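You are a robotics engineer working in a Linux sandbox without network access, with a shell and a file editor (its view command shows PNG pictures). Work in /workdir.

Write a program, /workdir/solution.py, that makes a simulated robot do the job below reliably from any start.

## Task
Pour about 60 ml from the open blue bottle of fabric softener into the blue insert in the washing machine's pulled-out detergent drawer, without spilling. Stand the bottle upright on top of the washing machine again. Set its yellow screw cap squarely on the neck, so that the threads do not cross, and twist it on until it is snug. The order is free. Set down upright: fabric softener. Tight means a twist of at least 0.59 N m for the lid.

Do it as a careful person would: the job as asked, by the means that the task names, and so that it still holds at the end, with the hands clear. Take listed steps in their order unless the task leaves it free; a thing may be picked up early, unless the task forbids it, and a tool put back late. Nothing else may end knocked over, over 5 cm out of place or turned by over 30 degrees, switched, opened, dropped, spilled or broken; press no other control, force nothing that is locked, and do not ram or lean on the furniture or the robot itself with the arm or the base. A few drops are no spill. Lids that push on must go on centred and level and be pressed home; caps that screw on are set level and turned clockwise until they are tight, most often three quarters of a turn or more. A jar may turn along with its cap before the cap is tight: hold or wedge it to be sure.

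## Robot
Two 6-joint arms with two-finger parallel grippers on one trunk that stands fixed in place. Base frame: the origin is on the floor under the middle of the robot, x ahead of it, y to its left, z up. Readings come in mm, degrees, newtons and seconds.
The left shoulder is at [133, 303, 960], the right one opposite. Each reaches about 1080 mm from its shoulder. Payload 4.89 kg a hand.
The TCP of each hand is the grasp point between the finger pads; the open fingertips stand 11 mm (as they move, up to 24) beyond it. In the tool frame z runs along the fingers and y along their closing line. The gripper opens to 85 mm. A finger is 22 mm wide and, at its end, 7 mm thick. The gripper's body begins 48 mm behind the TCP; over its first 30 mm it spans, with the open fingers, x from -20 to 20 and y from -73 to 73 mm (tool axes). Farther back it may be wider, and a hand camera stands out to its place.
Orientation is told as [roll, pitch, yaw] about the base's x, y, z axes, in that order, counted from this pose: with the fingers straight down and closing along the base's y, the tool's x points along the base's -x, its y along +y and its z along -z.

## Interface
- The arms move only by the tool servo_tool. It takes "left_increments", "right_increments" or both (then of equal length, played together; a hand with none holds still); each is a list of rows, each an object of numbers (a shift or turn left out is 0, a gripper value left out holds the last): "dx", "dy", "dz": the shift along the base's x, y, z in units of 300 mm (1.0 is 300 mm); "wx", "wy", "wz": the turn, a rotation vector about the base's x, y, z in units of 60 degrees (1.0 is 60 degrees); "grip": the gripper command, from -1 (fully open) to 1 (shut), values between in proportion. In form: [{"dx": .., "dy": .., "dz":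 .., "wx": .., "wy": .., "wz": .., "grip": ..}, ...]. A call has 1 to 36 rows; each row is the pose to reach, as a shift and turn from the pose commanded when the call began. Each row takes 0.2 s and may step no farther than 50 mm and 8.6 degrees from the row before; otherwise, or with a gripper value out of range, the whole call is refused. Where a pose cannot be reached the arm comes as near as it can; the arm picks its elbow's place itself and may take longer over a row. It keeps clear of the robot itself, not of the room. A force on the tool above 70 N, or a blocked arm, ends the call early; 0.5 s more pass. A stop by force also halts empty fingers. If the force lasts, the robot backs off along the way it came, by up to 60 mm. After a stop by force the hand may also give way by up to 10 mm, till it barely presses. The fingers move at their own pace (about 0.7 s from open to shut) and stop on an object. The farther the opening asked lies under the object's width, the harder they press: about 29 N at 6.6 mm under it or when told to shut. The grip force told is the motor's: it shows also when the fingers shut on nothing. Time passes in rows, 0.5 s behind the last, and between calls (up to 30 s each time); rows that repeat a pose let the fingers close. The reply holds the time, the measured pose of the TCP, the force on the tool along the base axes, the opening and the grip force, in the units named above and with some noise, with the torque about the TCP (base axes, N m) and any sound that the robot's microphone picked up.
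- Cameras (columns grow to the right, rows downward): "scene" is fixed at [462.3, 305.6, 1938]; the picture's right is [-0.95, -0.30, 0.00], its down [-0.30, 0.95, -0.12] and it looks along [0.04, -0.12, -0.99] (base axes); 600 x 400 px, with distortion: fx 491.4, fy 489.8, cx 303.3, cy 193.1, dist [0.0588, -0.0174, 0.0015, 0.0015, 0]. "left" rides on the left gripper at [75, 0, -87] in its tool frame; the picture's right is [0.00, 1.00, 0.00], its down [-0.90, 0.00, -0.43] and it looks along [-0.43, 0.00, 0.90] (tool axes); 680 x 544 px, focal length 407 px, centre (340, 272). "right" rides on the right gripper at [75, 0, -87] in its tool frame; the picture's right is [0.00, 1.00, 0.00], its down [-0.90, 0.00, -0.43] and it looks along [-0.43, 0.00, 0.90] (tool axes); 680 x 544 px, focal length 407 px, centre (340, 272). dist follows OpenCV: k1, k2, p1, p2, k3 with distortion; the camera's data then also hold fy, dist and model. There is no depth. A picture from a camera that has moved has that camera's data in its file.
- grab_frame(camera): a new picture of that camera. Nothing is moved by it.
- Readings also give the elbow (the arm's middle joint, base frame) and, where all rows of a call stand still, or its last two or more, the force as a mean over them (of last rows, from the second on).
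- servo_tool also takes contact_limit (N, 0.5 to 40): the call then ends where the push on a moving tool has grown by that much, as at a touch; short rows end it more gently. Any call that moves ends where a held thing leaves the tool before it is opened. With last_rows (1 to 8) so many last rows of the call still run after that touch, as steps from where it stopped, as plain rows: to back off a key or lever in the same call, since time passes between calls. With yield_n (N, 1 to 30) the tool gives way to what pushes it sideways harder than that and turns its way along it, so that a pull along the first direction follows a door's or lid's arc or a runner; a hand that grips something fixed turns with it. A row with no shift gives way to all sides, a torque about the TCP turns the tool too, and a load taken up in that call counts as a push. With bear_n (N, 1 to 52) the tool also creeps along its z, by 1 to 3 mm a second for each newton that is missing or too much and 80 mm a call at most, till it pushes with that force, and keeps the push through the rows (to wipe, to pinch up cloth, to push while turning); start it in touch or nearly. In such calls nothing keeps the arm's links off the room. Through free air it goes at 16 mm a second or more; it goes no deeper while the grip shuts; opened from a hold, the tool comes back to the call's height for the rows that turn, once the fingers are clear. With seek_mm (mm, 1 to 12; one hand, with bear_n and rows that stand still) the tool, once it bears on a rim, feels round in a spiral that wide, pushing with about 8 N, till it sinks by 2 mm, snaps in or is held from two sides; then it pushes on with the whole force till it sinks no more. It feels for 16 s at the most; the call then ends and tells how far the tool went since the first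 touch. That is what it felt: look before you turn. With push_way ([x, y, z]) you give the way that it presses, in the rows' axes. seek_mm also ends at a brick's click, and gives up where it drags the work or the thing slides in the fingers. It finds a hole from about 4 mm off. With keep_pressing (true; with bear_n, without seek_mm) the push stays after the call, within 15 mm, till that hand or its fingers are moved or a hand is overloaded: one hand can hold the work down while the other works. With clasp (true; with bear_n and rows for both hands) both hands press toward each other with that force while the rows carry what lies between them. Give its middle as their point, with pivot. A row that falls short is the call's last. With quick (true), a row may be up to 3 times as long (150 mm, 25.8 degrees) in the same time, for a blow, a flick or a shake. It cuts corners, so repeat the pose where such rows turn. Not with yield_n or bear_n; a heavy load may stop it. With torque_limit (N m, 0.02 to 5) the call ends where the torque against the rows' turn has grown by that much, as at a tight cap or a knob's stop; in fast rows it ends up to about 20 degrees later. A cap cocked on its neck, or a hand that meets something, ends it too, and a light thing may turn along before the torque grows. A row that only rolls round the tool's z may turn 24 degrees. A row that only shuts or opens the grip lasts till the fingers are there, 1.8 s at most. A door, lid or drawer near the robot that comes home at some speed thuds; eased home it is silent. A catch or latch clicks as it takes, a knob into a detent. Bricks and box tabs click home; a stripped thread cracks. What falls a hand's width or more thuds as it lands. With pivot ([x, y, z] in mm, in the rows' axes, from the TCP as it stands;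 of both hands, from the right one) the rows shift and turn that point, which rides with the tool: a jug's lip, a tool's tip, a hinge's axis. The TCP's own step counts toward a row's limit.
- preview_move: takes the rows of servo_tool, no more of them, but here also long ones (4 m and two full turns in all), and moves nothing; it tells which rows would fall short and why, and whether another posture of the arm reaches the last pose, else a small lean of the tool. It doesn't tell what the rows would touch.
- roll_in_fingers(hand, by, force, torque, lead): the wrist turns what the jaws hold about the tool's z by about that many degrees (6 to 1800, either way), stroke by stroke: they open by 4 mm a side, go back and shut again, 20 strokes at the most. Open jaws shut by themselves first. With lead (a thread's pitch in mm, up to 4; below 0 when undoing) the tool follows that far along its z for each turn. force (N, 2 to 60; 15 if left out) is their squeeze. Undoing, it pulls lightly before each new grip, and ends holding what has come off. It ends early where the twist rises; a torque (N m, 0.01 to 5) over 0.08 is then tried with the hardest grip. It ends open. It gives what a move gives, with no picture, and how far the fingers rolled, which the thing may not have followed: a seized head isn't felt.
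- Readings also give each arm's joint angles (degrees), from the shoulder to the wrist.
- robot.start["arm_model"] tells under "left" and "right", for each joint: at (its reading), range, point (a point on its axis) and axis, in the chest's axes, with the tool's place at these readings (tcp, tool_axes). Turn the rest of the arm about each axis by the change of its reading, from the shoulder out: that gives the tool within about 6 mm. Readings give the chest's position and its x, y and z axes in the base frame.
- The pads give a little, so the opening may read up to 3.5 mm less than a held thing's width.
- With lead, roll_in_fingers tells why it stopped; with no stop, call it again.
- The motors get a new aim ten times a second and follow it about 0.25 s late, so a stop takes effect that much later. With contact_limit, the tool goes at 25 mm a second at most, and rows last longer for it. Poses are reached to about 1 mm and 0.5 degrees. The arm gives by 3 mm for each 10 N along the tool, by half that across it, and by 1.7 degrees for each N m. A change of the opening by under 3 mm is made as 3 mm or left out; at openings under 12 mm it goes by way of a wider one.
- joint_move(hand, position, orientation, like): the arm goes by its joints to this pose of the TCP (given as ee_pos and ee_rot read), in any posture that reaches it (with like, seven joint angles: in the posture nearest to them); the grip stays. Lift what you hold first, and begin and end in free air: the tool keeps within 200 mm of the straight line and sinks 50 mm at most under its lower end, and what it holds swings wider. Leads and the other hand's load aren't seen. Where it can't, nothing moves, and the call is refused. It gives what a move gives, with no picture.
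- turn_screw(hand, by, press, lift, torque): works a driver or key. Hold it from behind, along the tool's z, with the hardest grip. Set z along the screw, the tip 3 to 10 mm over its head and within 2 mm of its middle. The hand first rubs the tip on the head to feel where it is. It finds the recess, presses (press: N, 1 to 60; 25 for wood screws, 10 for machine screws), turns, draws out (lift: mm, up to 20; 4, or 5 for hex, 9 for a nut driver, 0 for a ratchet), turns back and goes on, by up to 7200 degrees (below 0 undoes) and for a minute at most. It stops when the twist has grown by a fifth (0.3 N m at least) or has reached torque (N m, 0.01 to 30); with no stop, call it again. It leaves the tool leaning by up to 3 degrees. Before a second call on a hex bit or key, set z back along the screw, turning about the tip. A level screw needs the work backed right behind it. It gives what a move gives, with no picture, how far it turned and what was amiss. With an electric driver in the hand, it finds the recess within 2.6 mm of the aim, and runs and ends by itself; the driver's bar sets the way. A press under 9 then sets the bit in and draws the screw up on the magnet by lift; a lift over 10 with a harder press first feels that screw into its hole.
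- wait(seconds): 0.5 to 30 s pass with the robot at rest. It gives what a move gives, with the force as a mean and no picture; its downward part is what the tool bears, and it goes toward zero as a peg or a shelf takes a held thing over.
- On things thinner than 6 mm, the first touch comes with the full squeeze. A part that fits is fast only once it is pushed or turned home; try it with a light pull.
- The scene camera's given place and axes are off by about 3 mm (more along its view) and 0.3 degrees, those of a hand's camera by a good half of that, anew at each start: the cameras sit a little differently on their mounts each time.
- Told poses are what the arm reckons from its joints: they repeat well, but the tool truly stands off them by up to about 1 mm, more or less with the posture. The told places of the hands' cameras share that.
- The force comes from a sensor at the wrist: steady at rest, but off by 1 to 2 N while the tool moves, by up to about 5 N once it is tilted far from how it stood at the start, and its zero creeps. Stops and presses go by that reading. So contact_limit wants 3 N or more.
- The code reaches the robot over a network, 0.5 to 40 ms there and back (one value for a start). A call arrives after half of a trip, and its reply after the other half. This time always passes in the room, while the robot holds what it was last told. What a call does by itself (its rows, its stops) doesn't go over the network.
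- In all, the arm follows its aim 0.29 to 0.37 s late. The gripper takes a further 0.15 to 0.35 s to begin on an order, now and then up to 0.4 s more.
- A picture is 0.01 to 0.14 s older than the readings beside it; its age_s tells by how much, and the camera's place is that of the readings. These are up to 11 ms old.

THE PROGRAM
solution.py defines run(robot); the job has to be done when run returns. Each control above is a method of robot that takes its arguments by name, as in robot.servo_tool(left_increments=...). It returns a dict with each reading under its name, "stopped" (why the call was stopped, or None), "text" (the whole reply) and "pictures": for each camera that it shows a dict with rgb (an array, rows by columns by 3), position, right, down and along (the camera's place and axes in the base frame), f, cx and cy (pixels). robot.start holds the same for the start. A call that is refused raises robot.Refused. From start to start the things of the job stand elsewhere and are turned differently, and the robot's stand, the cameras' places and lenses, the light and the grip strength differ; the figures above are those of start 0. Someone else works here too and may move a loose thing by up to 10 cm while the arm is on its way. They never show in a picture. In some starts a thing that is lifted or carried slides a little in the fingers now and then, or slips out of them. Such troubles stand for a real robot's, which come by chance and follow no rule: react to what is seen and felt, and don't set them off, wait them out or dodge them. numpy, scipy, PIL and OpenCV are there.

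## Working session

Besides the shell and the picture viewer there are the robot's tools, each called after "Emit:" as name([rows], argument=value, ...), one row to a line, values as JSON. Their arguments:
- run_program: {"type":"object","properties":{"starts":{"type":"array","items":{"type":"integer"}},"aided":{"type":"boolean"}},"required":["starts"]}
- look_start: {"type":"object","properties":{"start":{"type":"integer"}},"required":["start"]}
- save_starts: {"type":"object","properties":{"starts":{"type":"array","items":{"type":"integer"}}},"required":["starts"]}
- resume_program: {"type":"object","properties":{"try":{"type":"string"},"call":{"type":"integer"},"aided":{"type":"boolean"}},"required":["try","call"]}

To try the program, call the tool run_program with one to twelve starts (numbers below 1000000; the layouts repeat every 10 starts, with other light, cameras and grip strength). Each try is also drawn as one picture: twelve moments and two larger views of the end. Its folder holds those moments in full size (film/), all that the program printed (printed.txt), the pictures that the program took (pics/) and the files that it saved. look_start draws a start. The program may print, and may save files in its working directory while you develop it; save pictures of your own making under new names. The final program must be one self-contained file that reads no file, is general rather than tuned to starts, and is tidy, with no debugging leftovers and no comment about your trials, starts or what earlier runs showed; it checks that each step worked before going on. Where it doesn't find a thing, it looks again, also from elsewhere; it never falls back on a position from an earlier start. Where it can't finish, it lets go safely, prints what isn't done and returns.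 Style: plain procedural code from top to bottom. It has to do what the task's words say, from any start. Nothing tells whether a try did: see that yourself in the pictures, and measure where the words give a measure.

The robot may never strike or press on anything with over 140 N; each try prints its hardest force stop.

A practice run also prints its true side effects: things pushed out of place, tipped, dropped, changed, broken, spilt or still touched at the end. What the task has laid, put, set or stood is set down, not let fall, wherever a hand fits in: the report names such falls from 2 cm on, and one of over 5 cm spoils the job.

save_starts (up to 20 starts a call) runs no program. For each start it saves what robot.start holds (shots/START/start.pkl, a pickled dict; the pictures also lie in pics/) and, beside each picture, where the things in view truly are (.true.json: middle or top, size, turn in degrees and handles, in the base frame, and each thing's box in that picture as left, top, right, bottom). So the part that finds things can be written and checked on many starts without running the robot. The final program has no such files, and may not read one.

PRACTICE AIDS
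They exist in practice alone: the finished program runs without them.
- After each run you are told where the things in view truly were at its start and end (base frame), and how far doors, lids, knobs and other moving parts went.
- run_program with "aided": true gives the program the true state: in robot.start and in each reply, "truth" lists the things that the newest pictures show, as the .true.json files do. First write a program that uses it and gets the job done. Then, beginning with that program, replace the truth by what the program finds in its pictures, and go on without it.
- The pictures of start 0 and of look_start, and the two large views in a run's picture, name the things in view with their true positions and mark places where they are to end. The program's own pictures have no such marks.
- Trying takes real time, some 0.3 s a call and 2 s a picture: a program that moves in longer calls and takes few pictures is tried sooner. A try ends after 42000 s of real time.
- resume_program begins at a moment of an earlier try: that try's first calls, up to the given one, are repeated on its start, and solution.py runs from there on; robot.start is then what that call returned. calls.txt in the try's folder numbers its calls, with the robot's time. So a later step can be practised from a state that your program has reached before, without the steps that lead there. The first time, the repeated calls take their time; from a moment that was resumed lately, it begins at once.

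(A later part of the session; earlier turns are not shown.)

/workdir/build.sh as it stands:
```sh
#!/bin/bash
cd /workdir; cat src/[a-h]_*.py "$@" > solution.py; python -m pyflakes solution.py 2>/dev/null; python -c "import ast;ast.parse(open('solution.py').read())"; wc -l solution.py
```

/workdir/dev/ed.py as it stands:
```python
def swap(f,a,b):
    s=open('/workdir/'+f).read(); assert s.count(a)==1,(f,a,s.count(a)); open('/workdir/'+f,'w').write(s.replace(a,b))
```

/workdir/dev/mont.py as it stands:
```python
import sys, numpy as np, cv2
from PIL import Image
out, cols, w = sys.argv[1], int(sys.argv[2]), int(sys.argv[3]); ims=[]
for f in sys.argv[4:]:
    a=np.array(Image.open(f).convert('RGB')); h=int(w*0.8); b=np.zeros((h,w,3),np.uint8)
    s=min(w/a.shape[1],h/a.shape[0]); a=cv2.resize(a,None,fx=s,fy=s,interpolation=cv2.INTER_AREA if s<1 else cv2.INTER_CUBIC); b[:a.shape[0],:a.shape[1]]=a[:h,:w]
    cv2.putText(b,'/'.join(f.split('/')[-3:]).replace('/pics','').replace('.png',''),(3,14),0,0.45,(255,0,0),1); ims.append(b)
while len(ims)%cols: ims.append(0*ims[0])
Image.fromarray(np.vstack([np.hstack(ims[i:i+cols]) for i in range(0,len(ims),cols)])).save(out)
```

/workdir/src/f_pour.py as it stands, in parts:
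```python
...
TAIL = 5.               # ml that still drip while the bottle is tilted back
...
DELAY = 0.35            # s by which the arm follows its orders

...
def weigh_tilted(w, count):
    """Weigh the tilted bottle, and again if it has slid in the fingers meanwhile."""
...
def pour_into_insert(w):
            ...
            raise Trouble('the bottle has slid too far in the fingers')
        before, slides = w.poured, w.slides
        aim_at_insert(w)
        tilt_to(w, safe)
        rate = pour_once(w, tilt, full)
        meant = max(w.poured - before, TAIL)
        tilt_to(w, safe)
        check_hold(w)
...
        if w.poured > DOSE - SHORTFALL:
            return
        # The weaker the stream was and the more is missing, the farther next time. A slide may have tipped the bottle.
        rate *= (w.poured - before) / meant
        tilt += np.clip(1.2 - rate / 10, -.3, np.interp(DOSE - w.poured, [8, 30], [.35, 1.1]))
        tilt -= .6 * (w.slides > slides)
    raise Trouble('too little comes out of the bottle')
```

```bash
cd /workdir; ./build.sh; cat runs/047*/printed.txt
```

```text
1509 solution.py
[[ 19.6  10.2   4.3  -3.3   5.3   1.1   0.   30.6  40.3   9.9   0.5   9.3  -5.2]
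 [ 41.7  17.9  -3.8  -7.1   3.7  -0.3   3.4  32.1  34.2  20.7   0.8   7.9  -6.9]
 [ 63.8  19.6  -5.4  -7.1   4.8   0.9   1.7  34.7  28.6  11.    3.1   5.9  -8.6]
 [ 85.8  10.2 -10.5  -1.3   1.1  -7.1   1.7  19.9  38.8  16.3  -0.8  11.1  -6.9]
 [107.8  16.8  -9.7  -6.6  -1.2  -2.6   0.   13.5  47.2  22.7  -1.    8.6  -6.9]
 [129.8  13.    1.8 -14.    1.5  -2.6   1.7  13.8  57.7   7.7  -0.2   7.6  -6.9]
 [151.8  10.2  16.6 -10.7   4.9  -1.7  -1.7  12.5  53.6   5.6  -1.    4.3  -6.9]
 [173.8  12.   13.  -20.4   6.   -3.6   0.    5.4  43.9  15.8  -0.1   6.9  -6.9]
 [195.8  17.9   7.7 -24.5   5.6  -3.8   0.   10.5  41.1  27.   -5.6   7.8  -6.9]
 [217.8  28.1   9.7 -25.5  10.3  -4.8   1.7   9.2  52.8  56.1  -5.8   9.3  -6.9]
 [239.8  27.   11.7 -26.    8.4  -3.8   0.   -1.8  67.6  70.4  -4.6   6.9  -6.9]
 [261.9  32.7  12.5 -25.5   9.4  -2.2   0.    0.3  74.2  83.4  -2.7   8.6  -8.6]
 [283.9  36.2  12.5 -28.3   8.5  -1.8  -1.7   9.4  71.7  76.8  -4.7  13.   -8.6]
 [305.9  42.3  13.8 -24.7   8.5  -4.8  -1.7  13.3  84.9  89.   -5.2  13.6  -6.9]
 [327.9  37.8  22.4 -29.6   9.9  -5.9  -1.7  19.9  91.3  94.1  -4.9  11.7 -10.3]
 [349.9  39.3  37.5 -34.2   9.8  -6.3   1.7  20.4  99.2  89.3  -4.2   8.3  -6.9]
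 [372.1  45.2  49.2 -37.5  10.6  -2.9   0.   27.8  92.1  97.4  -5.3   8.3  -8.6]
 [394.1  45.7  46.7 -41.8   8.   -4.9   1.7  19.9  88.   88.5  -5.2   8.9  -8.6]
 [416.1  53.3  39.  -37.8   7.4  -4.8   1.7  22.2  79.3  84.9  -4.8  12.8  -6.9]]
```

```bash
cd /workdir && grep -n "VIVID" src/*.py && python - <<'E'
import sys; sys.path.insert(0,'dev')
from ed import swap
swap('src/f_pour.py',"""        w.poured = full - weigh_tilted(w, 14)
""","""        w.poured = max(full - weigh_tilted(w, 14), before + DROPS)
""")
swap('src/f_pour.py',"""DELAY = 0.35 ""","""DROPS = 1.5             # ml that any top-up counts for, since the sensor's creep can hide so little
DELAY = 0.35 """)
E
./build.sh && awk 'length>120' solution.py | wc -l && cat dev/many.sh && (time dev/many.sh real 0 10 150) 2>&1 | tail -30
```

```text
src/b_see.py:15:VIVID = {'lifted bottle': .32, 'cap': .45, 'insert': .6}     # the share of its colour that a thing has up to its edge
src/b_see.py:213:        mask = vivid_part(picture, name, mask, VIVID[name]) & near & ~doubtful
1510 solution.py
0
#!/bin/bash
# many.sh mode a b : runs the mock on two processors
cd /workdir; m=$(( ($2+$3)/2 )); export OMP_NUM_THREADS=1 OPENBLAS_NUM_THREADS=1
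python dev/mock.py $1 $2 $m > /tmp/m1.txt 2>&1 & python dev/mock.py $1 $m $3 > /tmp/m2.txt 2>&1; wait
cat /tmp/m1.txt /tmp/m2.txt | sed -e "s/A step failed: //g; s/array//; s/'//g; s/  */ /g; s/Done: about/OK/" | cut -c1-${4:-330}
0 t 352 cpu 7 looks 33 (right, 30, 1, -1, 884) station [214. 195.] -150 ml 60 hands (7, 33) worst (-0.0, right, servo, ([552., 262., 960.]), 349) [b, 
1 t 332 cpu 6 looks 31 (right, 45, 1, -1, 868) station [212. 199.] 45 ml 58 hands (25, 10) worst (-0.0, right, servo, ([552., 264., 960.]), 328) [OK 5
2 t 354 cpu 19 looks 33 (right, 30, 1, -1, 868) station [173. 163.] 30 ml 57 hands (50, 11) worst (-7.4, right, servo, ([ 527., -132., 877.]), 70) [c0
3 t 349 cpu 6 looks 33 (right, 30, 1, -1, 868) station [209. 195.] -150 ml 58 hands (48, 258) worst (-0.0, right, servo, ([597., 262., 960.]), 345) [b
4 t 335 cpu 6 looks 30 (right, 30, 1, -1, 868) station [211. 192.] 30 ml 58 hands (54, 34) worst (-0.0, right, servo, ([599., 259., 960.]), 331) [b, O
5 t 323 cpu 7 looks 30 (right, 45, 1, -1, 868) station [207. 201.] -135 ml 60 hands (27, 232) worst (-0.0, right, servo, ([547., 266., 960.]), 319) [b
6 t 355 cpu 6 looks 33 (right, 30, 1, -1, 868) station [216. 199.] 30 ml 58 hands (7, 30) worst (-10.6, right, servo, ([ 573., -127., 877.]), 198) [b,
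7 t 362 cpu 6 looks 33 (left, -45, 1, -1, 884) station [295. 196.] 180 ml 60 hands (31, 35) worst (-0.0, left, servo, ([637., -45., 960.]), 359) [b, O
8 t 347 cpu 6 looks 33 (right, 150, -1, 1, 884) station [ 94. 130.] -30 ml 58 hands (-3, 278) worst (-2.6, right, servo, ([ 323., -115., 890.]), 218) 
9 t 325 cpu 7 looks 30 (right, 45, 1, -1, 868) station [211. 196.] -135 ml 58 hands (23, 234) worst (-8.2, right, servo, ([ 552., -119., 876.]), 150) 

real	0m47.395s
user	1m14.192s
sys	0m6.701s
```

Emit:
run_program(starts=[82,88,87,86,81])

```text
start 82: the program ran to its end; ended at 328 s after 168 calls; force stops 0; side effects: none; picture: runs/048_start82/film.png
truly, at the start (base frame, mm): fabric softener middle [497.0, 192.0, 981.0], turned -97.0 degrees; detergent insert middle [455.0, 15.0, 766.0], turned 40.0 degrees; washing machine top top [640.0, 310.0, 850.0], turned -90.0 degrees
truly, at the end (base frame, mm): fabric softener middle [557.0, 225.0, 981.0], turned -155.0 degrees; detergent insert middle [455.0, 15.0, 766.0], turned 40.0 degrees; washing machine top top [640.0, 310.0, 850.0], turned -90.0 degrees; lid middle [557.0, 225.0, 1098.0], turned 59.0 degrees; washing machine detergent drawer middle [454.0, -33.0, 763.0], slid to 170.0 (shut 0.0, open 170.0); washing machine programme dial middle [633.0, 68.0, 779.0], turned to 0.0 degrees (shut 0.0, open 300.0); gall soap bottle cap middle [790.0, 309.0, 1019.0], turned -90.0 degrees; gall soap bottle middle [790.0, 309.0, 938.0], turned -90.0 degrees
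truly, parts that move: washing machine detergent drawer slides from 0 (shut) to 170 (open) mm: 170 at the start, 170 to 170 on the way, 170 at the end; washing machine programme dial turns from 0 (shut) to 300 (open) degrees: 0 at the start, 0 to 0 on the way, 0 at the end; washing machine start key slides from 0 (shut) to 2 (open) mm: -0 at the start, -0 to -0 on the way, -0 at the end; washing machine power key slides from 0 (shut) to 2 (open) mm: -0 at the start, -0 to -0 on the way, -0 at the end; tumble dryer programme dial turns from 0 (shut) to 210 (open) degrees: 0 at the start, 0 to 0 on the way, 0 at the end; washing machine door turns from 0 (shut) to 125 (open) degrees: 0 at the start, 0 to 0 on the way, 0 at the end
Done: about 56 ml poured, and the bottle stands closed on the machine.

start 88: the program ran to its end; ended at 448 s after 260 calls; force stops 0; side effects: none; picture: runs/048_start88/film.png
truly, at the start (base frame, mm): fabric softener middle [466.0, 274.0, 981.0], turned 13.0 degrees; detergent insert middle [397.0, 39.0, 766.0], turned 169.0 degrees; washing machine top top [590.0, 310.0, 850.0], turned -90.0 degrees
truly, at the end (base frame, mm): fabric softener middle [385.0, 195.0, 981.0], turned -26.0 degrees; detergent insert middle [397.0, 39.0, 766.0], turned 169.0 degrees; washing machine top top [590.0, 310.0, 850.0], turned -90.0 degrees; lid middle [385.0, 195.0, 1099.0], turned -4.0 degrees; washing machine detergent drawer middle [404.0, -33.0, 763.0], slid to 170.0 (shut 0.0, open 170.0); washing machine start key middle [778.0, 77.0, 775.0], slid to -0.0 (shut 0.0, open 2.0); gall soap bottle middle [740.0, 475.0, 938.0], turned -90.0 degrees; gall soap bottle cap middle [740.0, 475.0, 1019.0],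 turned -90.0 degrees
truly, parts that move: washing machine programme dial turns from 0 (shut) to 300 (open) degrees: 0 at the start, 0 to 0 on the way, 0 at the end; washing machine detergent drawer slides from 0 (shut) to 170 (open) mm: 170 at the start, 170 to 170 on the way, 170 at the end; washing machine start key slides from 0 (shut) to 2 (open) mm: -0 at the start, -0 to -0 on the way, -0 at the end; washing machine power key slides from 0 (shut) to 2 (open) mm: -0 at the start, -0 to -0 on the way, -0 at the end; tumble dryer programme dial turns from 0 (shut) to 210 (open) degrees: 0 at the start, 0 to 0 on the way, 0 at the end; washing machine door turns from 0 (shut) to 125 (open) degrees: 0 at the start, 0 to 0 on the way, 0 at the end
Done: about 57 ml poured, and the bottle stands closed on the machine.

start 87: the program ran to its end; ended at 385 s after 218 calls; force stops 0; side effects: none; picture: runs/048_start87/film.png
truly, at the start (base frame, mm): fabric softener middle [744.0, 76.0, 981.0], turned -115.0 degrees; detergent insert middle [329.0, -100.0, 766.0], turned -148.0 degrees; washing machine top top [672.0, -21.0, 850.0], turned -135.0 degrees; lid middle [721.0, -198.0, 868.0], turned -135.0 degrees; washing machine programme dial middle [496.0, -187.0, 779.0], turned to 0.0 degrees (shut 0.0, open 300.0)
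truly, at the end (base frame, mm): fabric softener middle [644.0, -39.0, 981.0], turned -49.0 degrees; detergent insert middle [329.0, -100.0, 766.0], turned -148.0 degrees; washing machine top top [672.0, -21.0, 850.0], turned -135.0 degrees; lid middle [644.0, -39.0, 1099.0], turned -47.0 degrees; washing machine programme dial middle [496.0, -187.0, 779.0], turned to 0.0 degrees (shut 0.0, open 300.0); gall soap bottle cap middle [871.0, -79.0, 1019.0], turned -135.0 degrees; gall soap bottle middle [871.0, -79.0, 938.0], turned -135.0 degrees; washing machine detergent drawer middle [297.0, -133.0, 763.0], slid to 170.0 (shut 0.0, open 170.0)
truly, parts that move: washing machine programme dial turns from 0 (shut) to 300 (open) degrees: 0 at the start, 0 to 0 on the way, 0 at the end; washing machine detergent drawer slides from 0 (shut) to 170 (open) mm: 170 at the start, 170 to 170 on the way, 170 at the end; washing machine start key slides from 0 (shut) to 2 (open) mm: -0 at the start, -0 to -0 on the way, -0 at the end; washing machine power key slides from 0 (shut) to 2 (open) mm: -0 at the start, -0 to -0 on the way, -0 at the end; tumble dryer programme dial turns from 0 (shut) to 210 (open) degrees: 0 at the start, 0 to 0 on the way, 0 at the end; washing machine door turns from 0 (shut) to 125 (open) degrees: 0 at the start, 0 to 0 on the way, 0 at the end
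Done: about 59 ml poured, and the bottle stands closed on the machine.

start 86: the program ran to its end; ended at 581 s after 348 calls; force stops 0; side effects: none; picture: runs/048_start86/film.png
truly, at the start (base frame, mm): fabric softener middle [560.0, 230.0, 981.0], turned 173.0 degrees; detergent insert middle [500.0, 18.0, 766.0], turned -23.0 degrees; washing machine top top [690.0, 310.0, 850.0], turned -90.0 degrees
truly, at the end (base frame, mm): fabric softener middle [606.0, 267.0, 981.0], turned -146.0 degrees; detergent insert middle [500.0, 18.0, 766.0], turned -23.0 degrees; washing machine top top [690.0, 310.0, 850.0], turned -90.0 degrees; lid middle [606.0, 267.0, 1099.0], turned 11.0 degrees; washing machine programme dial middle [683.0, 68.0, 779.0], turned to 0.0 degrees (shut 0.0, open 300.0); washing machine detergent drawer middle [504.0, -33.0, 763.0], slid to 170.0 (shut 0.0, open 170.0); gall soap bottle cap middle [921.0, 410.0, 1019.0], turned -90.0 degrees
truly, parts that move: washing machine programme dial turns from 0 (shut) to 300 (open) degrees: 0 at the start, 0 to 0 on the way, 0 at the end; washing machine detergent drawer slides from 0 (shut) to 170 (open) mm: 170 at the start, 170 to 170 on the way, 170 at the end; washing machine start key slides from 0 (shut) to 2 (open) mm: -0 at the start, -0 to -0 on the way, -0 at the end; washing machine power key slides from 0 (shut) to 2 (open) mm: -0 at the start, -0 to -0 on the way, -0 at the end; tumble dryer programme dial turns from 0 (shut) to 210 (open) degrees: 0 at the start, 0 to 0 on the way, 0 at the end; washing machine door turns from 0 (shut) to 125 (open) degrees: 0 at the start, 0 to 0 on the way, 0 at the end
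Done: about 59 ml poured, and the bottle stands closed on the machine.

start 81: the program ran to its end; ended at 338 s after 206 calls; force stops 0; side effects: none; picture: runs/048_start81/film.png
truly, at the start (base frame, mm): fabric softener middle [568.0, 220.0, 981.0], turned -100.0 degrees; detergent insert middle [454.0, -8.0, 766.0], turned 0.0 degrees; washing machine top top [640.0, 310.0, 850.0], turned -90.0 degrees
truly, at the end (base frame, mm): fabric softener middle [557.0, 295.0, 981.0], turned -140.0 degrees; detergent insert middle [454.0, -8.0, 766.0], turned 0.0 degrees; washing machine top top [640.0, 310.0, 850.0], turned -90.0 degrees; lid middle [557.0, 295.0, 1099.0], turned -4.0 degrees; gall soap bottle cap middle [672.0, 410.0, 1019.0], turned -90.0 degrees; washing machine programme dial middle [633.0, 68.0, 779.0], turned to 0.0 degrees (shut 0.0, open 300.0); gall soap bottle middle [672.0, 410.0, 938.0], turned -90.0 degrees; washing machine detergent drawer middle [454.0, -33.0, 763.0], slid to 170.0 (shut 0.0, open 170.0); washing machine start key middle [828.0, 77.0, 775.0], slid to -0.0 (shut 0.0, open 2.0)
truly, parts that move: washing machine detergent drawer slides from 0 (shut) to 170 (open) mm: 170 at the start, 170 to 170 on the way, 170 at the end; washing machine programme dial turns from 0 (shut) to 300 (open) degrees: 0 at the start, 0 to 0 on the way, 0 at the end; washing machine start key slides from 0 (shut) to 2 (open) mm: -0 at the start, -0 to -0 on the way, -0 at the end; washing machine power key slides from 0 (shut) to 2 (open) mm: -0 at the start, -0 to -0 on the way, -0 at the end; washing machine door turns from 0 (shut) to 125 (open) degrees: 0 at the start, 0 to 0 on the way, 0 at the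 end; tumble dryer programme dial turns from 0 (shut) to 210 (open) degrees: 0 at the start, 0 to 0 on the way, 0 at the end
Done: about 56 ml poured, and the bottle stands closed on the machine.
```

```bash
cd /workdir && cp -r src dev/src_v4 && cp solution.py dev/solution_v4.py
```

```text
(no output)
```

View /workdir/runs/048_start86/film.png

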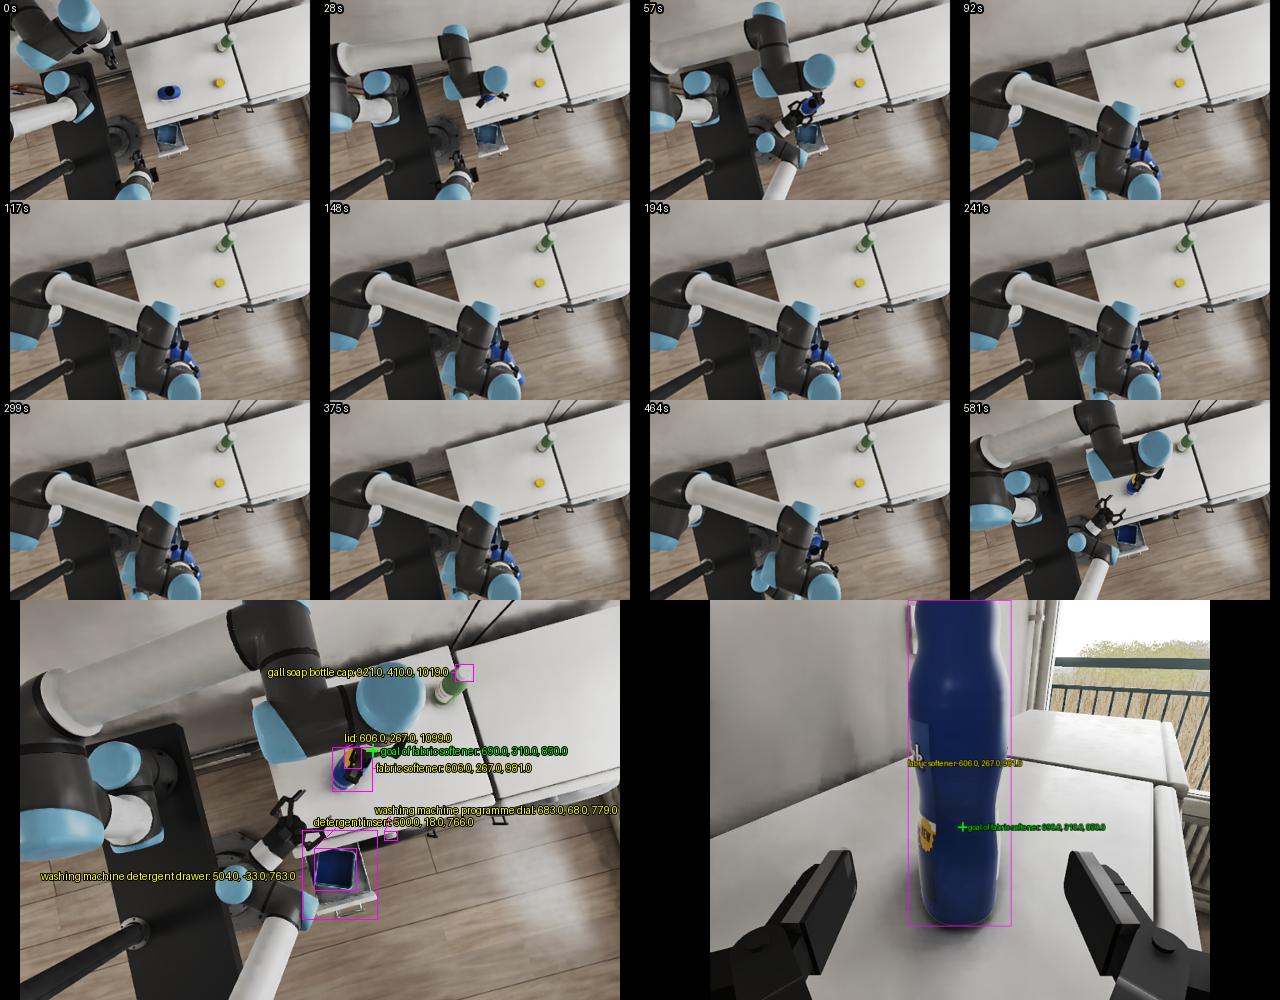

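```bash
cd /workdir && for s in 82 88 87 86 81; do echo $s $(ls runs/048_start$s/pics | grep png | sed 's/.png//; s/_left/L/; s/_right/R/; s/_scene/S/' | tr '\n' ' '); cat runs/048_start$s/printed.txt; done; ls runs/048_start86/film
```

```text
82 000L 000R 000S 003L 008L 010L 041L 042L 044L 067L 068L 079L 097L 098L 104L 121L 122L 127L 144L 170L 172L 177L 180L 185L 201L
Done: about 56 ml poured, and the bottle stands closed on the machine.
88 000L 000R 000S 003L 006L 019L 022L 024L 045L 046L 048L 071L 072L 080L 098L 099L 104L 121L 122L 127L 144L 161L 162L 166L 183L 184L 189L 205L 206L 211L 227L 228L 232L 249L 268L 270L 274L 276L 281L 283L 299L
Done: about 57 ml poured, and the bottle stands closed on the machine.
87 000L 000R 000S 003R 006R 017R 023R 025R 052R 053R 055R 078R 079R 088R 106R 107R 117R 134R 135R 140R 157R 158R 163R 179R 180R 185R 201R 225R 227R 232R 234R 238R 253R
Done: about 59 ml poured, and the bottle stands closed on the machine.
86 000L 000R 000S 003L 006L 017L 023L 025L 048L 049L 051L 074L 097L 098L 107L 125L 142L 143L 152L 169L 170L 179L 195L 196L 205L 221L 222L 231L 247L 248L 257L 273L 274L 279L 295L 296L 300L 316L 317L 321L 337L 361L 363L 367L 370L 374L 392L
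Done: about 59 ml poured, and the bottle stands closed on the machine.
81 000L 000R 000S 003L 008L 010L 035L 036L 038L 061L 062L 072L 091L 092L 101L 119L 120L 127L 144L 145L 150L 167L 168L 172L 189L 213L 215L 220L 222L 226L 242L
Done: about 56 ml poured, and the bottle stands closed on the machine.
00_0s.png
01_28s.png
02_57s.png
03_92s.png
04_117s.png
05_148s.png
06_194s.png
07_241s.png
08_299s.png
09_375s.png
10_464s.png
11_581s.png
```

```bash
cd /workdir && python dev/mont.py /tmp/a.png 4 500 runs/048_start86/pics/{051,097,142,169,195,221,247,273,295,316,321,337}_left.png
```

```text
(no output)
```

View /tmp/a.png

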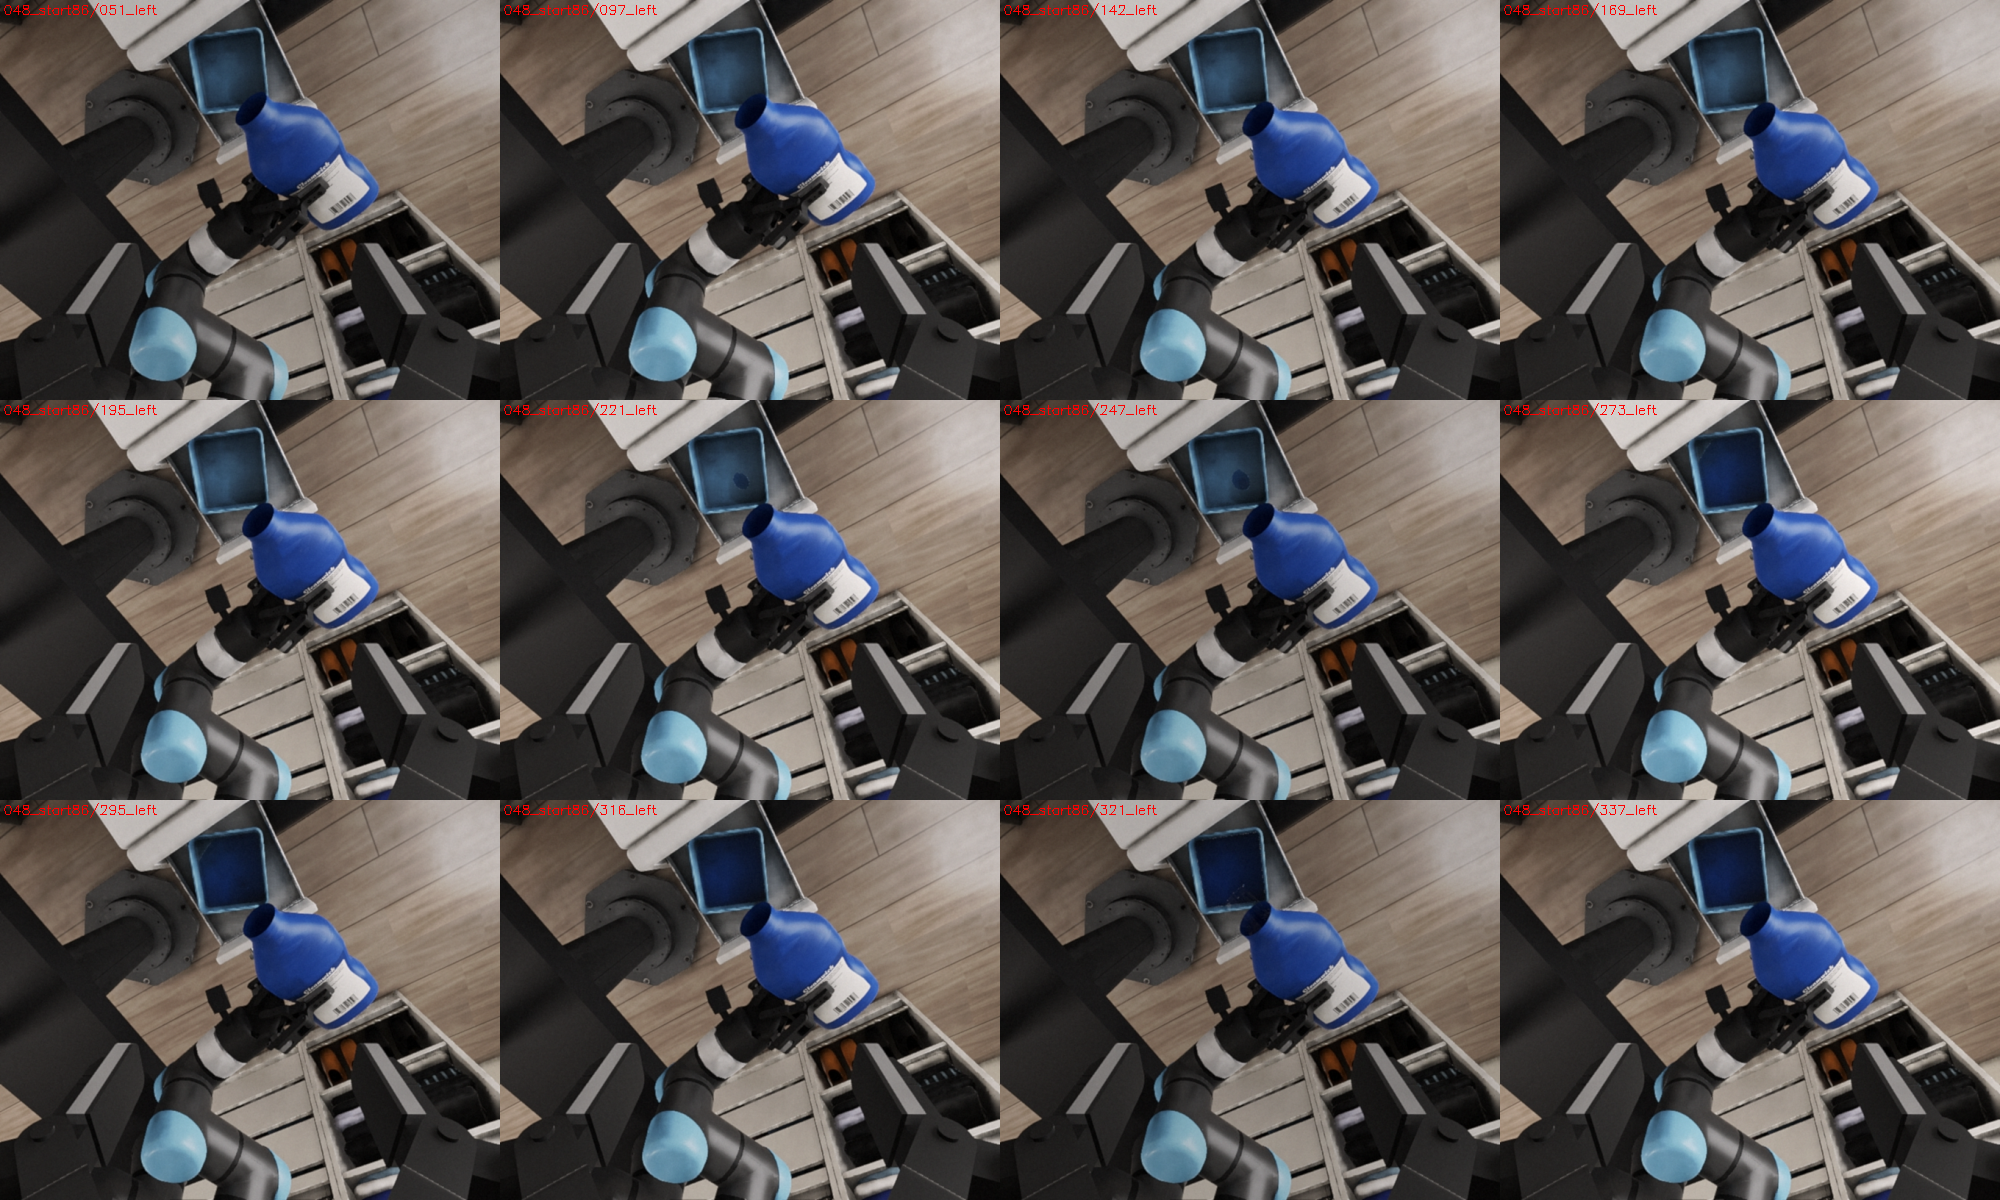

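Emit:
run_program(starts=[80,83,84,85,89])

```text
start 80: the program ran to its end; ended at 396 s after 234 calls; force stops 0; side effects: none; picture: runs/049_start80/film.png
truly, at the start (base frame, mm): fabric softener middle [456.0, 386.0, 981.0], turned -44.0 degrees; detergent insert middle [467.0, 19.0, 766.0], turned -173.0 degrees; washing machine top top [640.0, 310.0, 850.0], turned -90.0 degrees
truly, at the end (base frame, mm): fabric softener middle [555.0, 264.0, 981.0], turned -123.0 degrees; detergent insert middle [467.0, 19.0, 766.0], turned -173.0 degrees; washing machine top top [640.0, 310.0, 850.0], turned -90.0 degrees; lid middle [555.0, 264.0, 1099.0], turned 9.0 degrees; washing machine detergent drawer middle [454.0, -33.0, 763.0], slid to 170.0 (shut 0.0, open 170.0); gall soap bottle cap middle [727.0, 410.0, 1019.0], turned -90.0 degrees; gall soap bottle middle [727.0, 410.0, 938.0], turned -90.0 degrees
truly, parts that move: washing machine detergent drawer slides from 0 (shut) to 170 (open) mm: 170 at the start, 170 to 170 on the way, 170 at the end; washing machine programme dial turns from 0 (shut) to 300 (open) degrees: 0 at the start, 0 to 0 on the way, 0 at the end; washing machine start key slides from 0 (shut) to 2 (open) mm: -0 at the start, -0 to -0 on the way, -0 at the end; washing machine door turns from 0 (shut) to 125 (open) degrees: 0 at the start, 0 to 0 on the way, 0 at the end; washing machine power key slides from 0 (shut) to 2 (open) mm: -0 at the start, -0 to -0 on the way, -0 at the end; tumble dryer programme dial turns from 0 (shut) to 210 (open) degrees: 0 at the start, 0 to 0 on the way, 0 at the end
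Done: about 56 ml poured, and the bottle stands closed on the machine.

start 83: the program ran to its end; ended at 381 s after 207 calls; force stops 0; side effects: none; picture: runs/049_start83/film.png
truly, at the start (base frame, mm): fabric softener middle [701.0, 348.0, 981.0], turned -5.0 degrees; detergent insert middle [526.0, -4.0, 766.0], turned 90.0 degrees; washing machine top top [690.0, 310.0, 850.0], turned -90.0 degrees
truly, at the end (base frame, mm): fabric softener middle [608.0, 279.0, 981.0], turned 51.0 degrees; detergent insert middle [526.0, -4.0, 766.0], turned 90.0 degrees; washing machine top top [690.0, 310.0, 850.0], turned -90.0 degrees; lid middle [608.0, 279.0, 1099.0], turned 12.0 degrees; washing machine programme dial middle [683.0, 68.0, 779.0], turned to 0.0 degrees (shut 0.0, open 300.0); washing machine detergent drawer middle [504.0, -33.0, 763.0], slid to 170.0 (shut 0.0, open 170.0); gall soap bottle cap middle [905.0, 410.0, 1019.0], turned -90.0 degrees; gall soap bottle middle [905.0, 410.0, 938.0], turned -90.0 degrees
truly, parts that move: washing machine programme dial turns from 0 (shut) to 300 (open) degrees: 0 at the start, 0 to 0 on the way, 0 at the end; washing machine detergent drawer slides from 0 (shut) to 170 (open) mm: 170 at the start, 170 to 170 on the way, 170 at the end; washing machine start key slides from 0 (shut) to 2 (open) mm: -0 at the start, -0 to -0 on the way, -0 at the end; washing machine power key slides from 0 (shut) to 2 (open) mm: -0 at the start, -0 to -0 on the way, -0 at the end; washing machine door turns from 0 (shut) to 125 (open) degrees: 0 at the start, 0 to 0 on the way, 0 at the end; tumble dryer programme dial turns from 0 (shut) to 210 (open) degrees: 0 at the start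, 0 to 0 on the way, 0 at the end
Done: about 56 ml poured, and the bottle stands closed on the machine.

start 84: the program ran to its end; ended at 496 s after 284 calls; force stops 0; side effects: none; picture: runs/049_start84/film.png
truly, at the start (base frame, mm): fabric softener middle [527.0, 337.0, 981.0], turned 127.0 degrees; detergent insert middle [504.0, -8.0, 766.0], turned 0.0 degrees; washing machine top top [690.0, 310.0, 850.0], turned -90.0 degrees; gall soap bottle cap middle [722.0, 410.0, 1019.0], turned -90.0 degrees
truly, at the end (base frame, mm): fabric softener middle [608.0, 267.0, 981.0], turned 40.0 degrees; detergent insert middle [504.0, -8.0, 766.0], turned 0.0 degrees; lid middle [608.0, 267.0, 1099.0], turned -149.0 degrees; washing machine programme dial middle [683.0, 68.0, 779.0], turned to 0.0 degrees (shut 0.0, open 300.0); washing machine detergent drawer middle [504.0, -33.0, 763.0], slid to 170.0 (shut 0.0, open 170.0); gall soap bottle cap middle [722.0, 410.0, 1019.0], turned -90.0 degrees; gall soap bottle middle [722.0, 410.0, 938.0], turned -90.0 degrees
truly, parts that move: washing machine programme dial turns from 0 (shut) to 300 (open) degrees: 0 at the start, 0 to 0 on the way, 0 at the end; washing machine detergent drawer slides from 0 (shut) to 170 (open) mm: 170 at the start, 170 to 170 on the way, 170 at the end; washing machine start key slides from 0 (shut) to 2 (open) mm: -0 at the start, -0 to -0 on the way, -0 at the end; washing machine power key slides from 0 (shut) to 2 (open) mm: -0 at the start, -0 to -0 on the way, -0 at the end; washing machine door turns from 0 (shut) to 125 (open) degrees: 0 at the start, 0 to 0 on the way, 0 at the end; tumble dryer programme dial turns from 0 (shut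) to 210 (open) degrees: 0 at the start, 0 to 0 on the way, 0 at the end
Done: about 58 ml poured, and the bottle stands closed on the machine.

start 85: the program ran to its end; ended at 388 s after 238 calls; force stops 0; side effects: none; picture: runs/049_start85/film.png
truly, at the start (base frame, mm): fabric softener middle [571.0, 129.0, 981.0], turned 14.0 degrees; detergent insert middle [454.0, -8.0, 766.0], turned 0.0 degrees; washing machine top top [640.0, 310.0, 850.0], turned -90.0 degrees; gall soap bottle cap middle [674.0, 410.0, 1019.0], turned -90.0 degrees
truly, at the end (base frame, mm): fabric softener middle [553.0, 304.0, 981.0], turned 40.0 degrees; detergent insert middle [454.0, -8.0, 766.0], turned 0.0 degrees; washing machine top top [640.0, 310.0, 850.0], turned -90.0 degrees; lid middle [553.0, 304.0, 1099.0], turned 0.0 degrees; gall soap bottle cap middle [674.0, 410.0, 1019.0], turned -90.0 degrees; washing machine programme dial middle [633.0, 68.0, 779.0], turned to 0.0 degrees (shut 0.0, open 300.0); gall soap bottle middle [674.0, 410.0, 938.0], turned -90.0 degrees; washing machine detergent drawer middle [454.0, -33.0, 763.0], slid to 170.0 (shut 0.0, open 170.0)
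truly, parts that move: washing machine detergent drawer slides from 0 (shut) to 170 (open) mm: 170 at the start, 170 to 170 on the way, 170 at the end; washing machine programme dial turns from 0 (shut) to 300 (open) degrees: 0 at the start, 0 to 0 on the way, 0 at the end; washing machine start key slides from 0 (shut) to 2 (open) mm: -0 at the start, -0 to -0 on the way, -0 at the end; washing machine power key slides from 0 (shut) to 2 (open) mm: -0 at the start, -0 to -0 on the way, -0 at the end; washing machine door turns from 0 (shut) to 125 (open) degrees: 0 at the start, 0 to 0 on the way, 0 at the end; tumble dryer programme dial turns from 0 (shut) to 210 (open) degrees: 0 at the start, 0 to 0 on the way, 0 at the end
Done: about 61 ml poured, and the bottle stands closed on the machine.

start 89: the program ran to its end; ended at 338 s after 191 calls; force stops 0; side effects: none; picture: runs/049_start89/film.png
truly, at the start (base frame, mm): fabric softener middle [521.0, 347.0, 981.0], turned 179.0 degrees; detergent insert middle [454.0, -8.0, 766.0], turned 0.0 degrees; washing machine top top [640.0, 310.0, 850.0], turned -90.0 degrees
truly, at the end (base frame, mm): fabric softener middle [558.0, 275.0, 981.0], turned -139.0 degrees; detergent insert middle [454.0, -8.0, 766.0], turned 0.0 degrees; washing machine top top [640.0, 310.0, 850.0], turned -90.0 degrees; lid middle [558.0, 275.0, 1099.0], turned 8.0 degrees; washing machine detergent drawer middle [454.0, -33.0, 763.0], slid to 170.0 (shut 0.0, open 170.0); gall soap bottle cap middle [821.0, 410.0, 1019.0], turned -90.0 degrees; gall soap bottle middle [821.0, 410.0, 938.0], turned -90.0 degrees
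truly, parts that move: washing machine programme dial turns from 0 (shut) to 300 (open) degrees: 0 at the start, 0 to 0 on the way, 0 at the end; washing machine detergent drawer slides from 0 (shut) to 170 (open) mm: 170 at the start, 170 to 170 on the way, 170 at the end; washing machine start key slides from 0 (shut) to 2 (open) mm: -0 at the start, -0 to -0 on the way, -0 at the end; washing machine power key slides from 0 (shut) to 2 (open) mm: -0 at the start, -0 to -0 on the way, -0 at the end; washing machine door turns from 0 (shut) to 125 (open) degrees: 0 at the start, 0 to 0 on the way, 0 at the end; tumble dryer programme dial turns from 0 (shut) to 210 (open) degrees: 0 at the start, 0 to 0 on the way, 0 at the end
Done: about 57 ml poured, and the bottle stands closed on the machine.
```

```bash
cd /workdir && cmp solution.py dev/solution_v4.py && echo same
```

```text
same
```

```bash
cd /workdir && cmp solution.py dev/solution_v4.py && echo "same as tested"; python -m pyflakes solution.py; grep -n -i "open(\|truth\|pickle\|start [0-9]\|trial\|debug\|trace" solution.py; cat runs/04[89]_start8*/printed.txt
python - <<'E'
import glob,re,subprocess
from PIL import Image, ImageDraw
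runs=sorted(glob.glob('/workdir/runs/04[89]_start8*'),key=lambda r:r[-2:])
W=400; out=Image.new('RGB',(5*W,2*(267+320+320)))
for k,r in enumerate(runs):
    pics=sorted(glob.glob(r+'/pics/*.png')); num=[int(p.split('/')[-1][:3]) for p in pics]
    print(r[-2:],num)
    # last picture of the pour: the last one that follows a weighing
    last=[p for i,p in enumerate(pics[:-4]) if i and 16<=num[i]-num[i-1]<=19][-1]
    y=(k//5)*(267+640); x=(k%5)*W
    out.paste(Image.open(sorted(glob.glob(r+'/film/*.png'))[-1]).convert('RGB').resize((W,267)),(x,y))
    out.paste(Image.open(last).convert('RGB').resize((W,320)),(x,y+267))
    out.paste(Image.open(pics[-1]).convert('RGB').resize((W,320)),(x,y+587))
    ImageDraw.Draw(out).text((x+4,y+4),r[-2:],fill=(255,0,0))
out.save('/tmp/end.png')
E
```

```text
same as tested
Done: about 56 ml poured, and the bottle stands closed on the machine.
Done: about 56 ml poured, and the bottle stands closed on the machine.
Done: about 59 ml poured, and the bottle stands closed on the machine.
Done: about 59 ml poured, and the bottle stands closed on the machine.
Done: about 57 ml poured, and the bottle stands closed on the machine.
Done: about 56 ml poured, and the bottle stands closed on the machine.
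Done: about 56 ml poured, and the bottle stands closed on the machine.
Done: about 58 ml poured, and the bottle stands closed on the machine.
Done: about 61 ml poured, and the bottle stands closed on the machine.
Done: about 57 ml poured, and the bottle stands closed on the machine.
80 [0, 0, 0, 3, 6, 18, 24, 26, 53, 54, 56, 79, 80, 89, 107, 108, 115, 132, 133, 138, 155, 156, 160, 177, 178, 183, 199, 200, 205, 221, 241, 243, 248, 250, 254, 257, 272]
81 [0, 0, 0, 3, 8, 10, 35, 36, 38, 61, 62, 72, 91, 92, 101, 119, 120, 127, 144, 145, 150, 167, 168, 172, 189, 213, 215, 220, 222, 226, 242]
82 [0, 0, 0, 3, 8, 10, 41, 42, 44, 67, 68, 79, 97, 98, 104, 121, 122, 127, 144, 170, 172, 177, 180, 185, 201]
83 [0, 0, 0, 3, 6, 17, 23, 25, 51, 52, 54, 77, 78, 87, 105, 106, 115, 133, 134, 138, 155, 156, 161, 178, 201, 204, 208, 210, 215, 218, 221, 225, 228, 243]
84 [0, 0, 0, 3, 6, 18, 23, 26, 53, 54, 56, 79, 80, 89, 107, 108, 118, 136, 137, 146, 162, 163, 170, 187, 188, 192, 209, 210, 214, 231, 232, 236, 252, 253, 258, 274, 298, 300, 304, 307, 311, 325]
85 [0, 0, 0, 3, 8, 11, 31, 32, 34, 57, 58, 68, 87, 88, 95, 113, 114, 119, 136, 137, 142, 159, 160, 165, 181, 182, 187, 203, 204, 209, 225, 249, 251, 255, 258, 262, 276]
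86 [0, 0, 0, 3, 6, 17, 23, 25, 48, 49, 51, 74, 97, 98, 107, 125, 142, 143, 152, 169, 170, 179, 195, 196, 205, 221, 222, 231, 247, 248, 257, 273, 274, 279, 295, 296, 300, 316, 317, 321, 337, 361, 363, 367, 370, 374, 392]
87 [0, 0, 0, 3, 6, 17, 23, 25, 52, 53, 55, 78, 79, 88, 106, 107, 117, 134, 135, 140, 157, 158, 163, 179, 180, 185, 201, 225, 227, 232, 234, 238, 253]
88 [0, 0, 0, 3, 6, 19, 22, 24, 45, 46, 48, 71, 72, 80, 98, 99, 104, 121, 122, 127, 144, 161, 162, 166, 183, 184, 189, 205, 206, 211, 227, 228, 232, 249, 268, 270, 274, 276, 281, 283, 299]
89 [0, 0, 0, 3, 6, 17, 23, 25, 54, 55, 57, 80, 81, 89, 107, 108, 113, 130, 131, 136, 153, 154, 158, 175, 197, 199, 204, 206, 210, 226]
python3.13: No module named pyflakes
```

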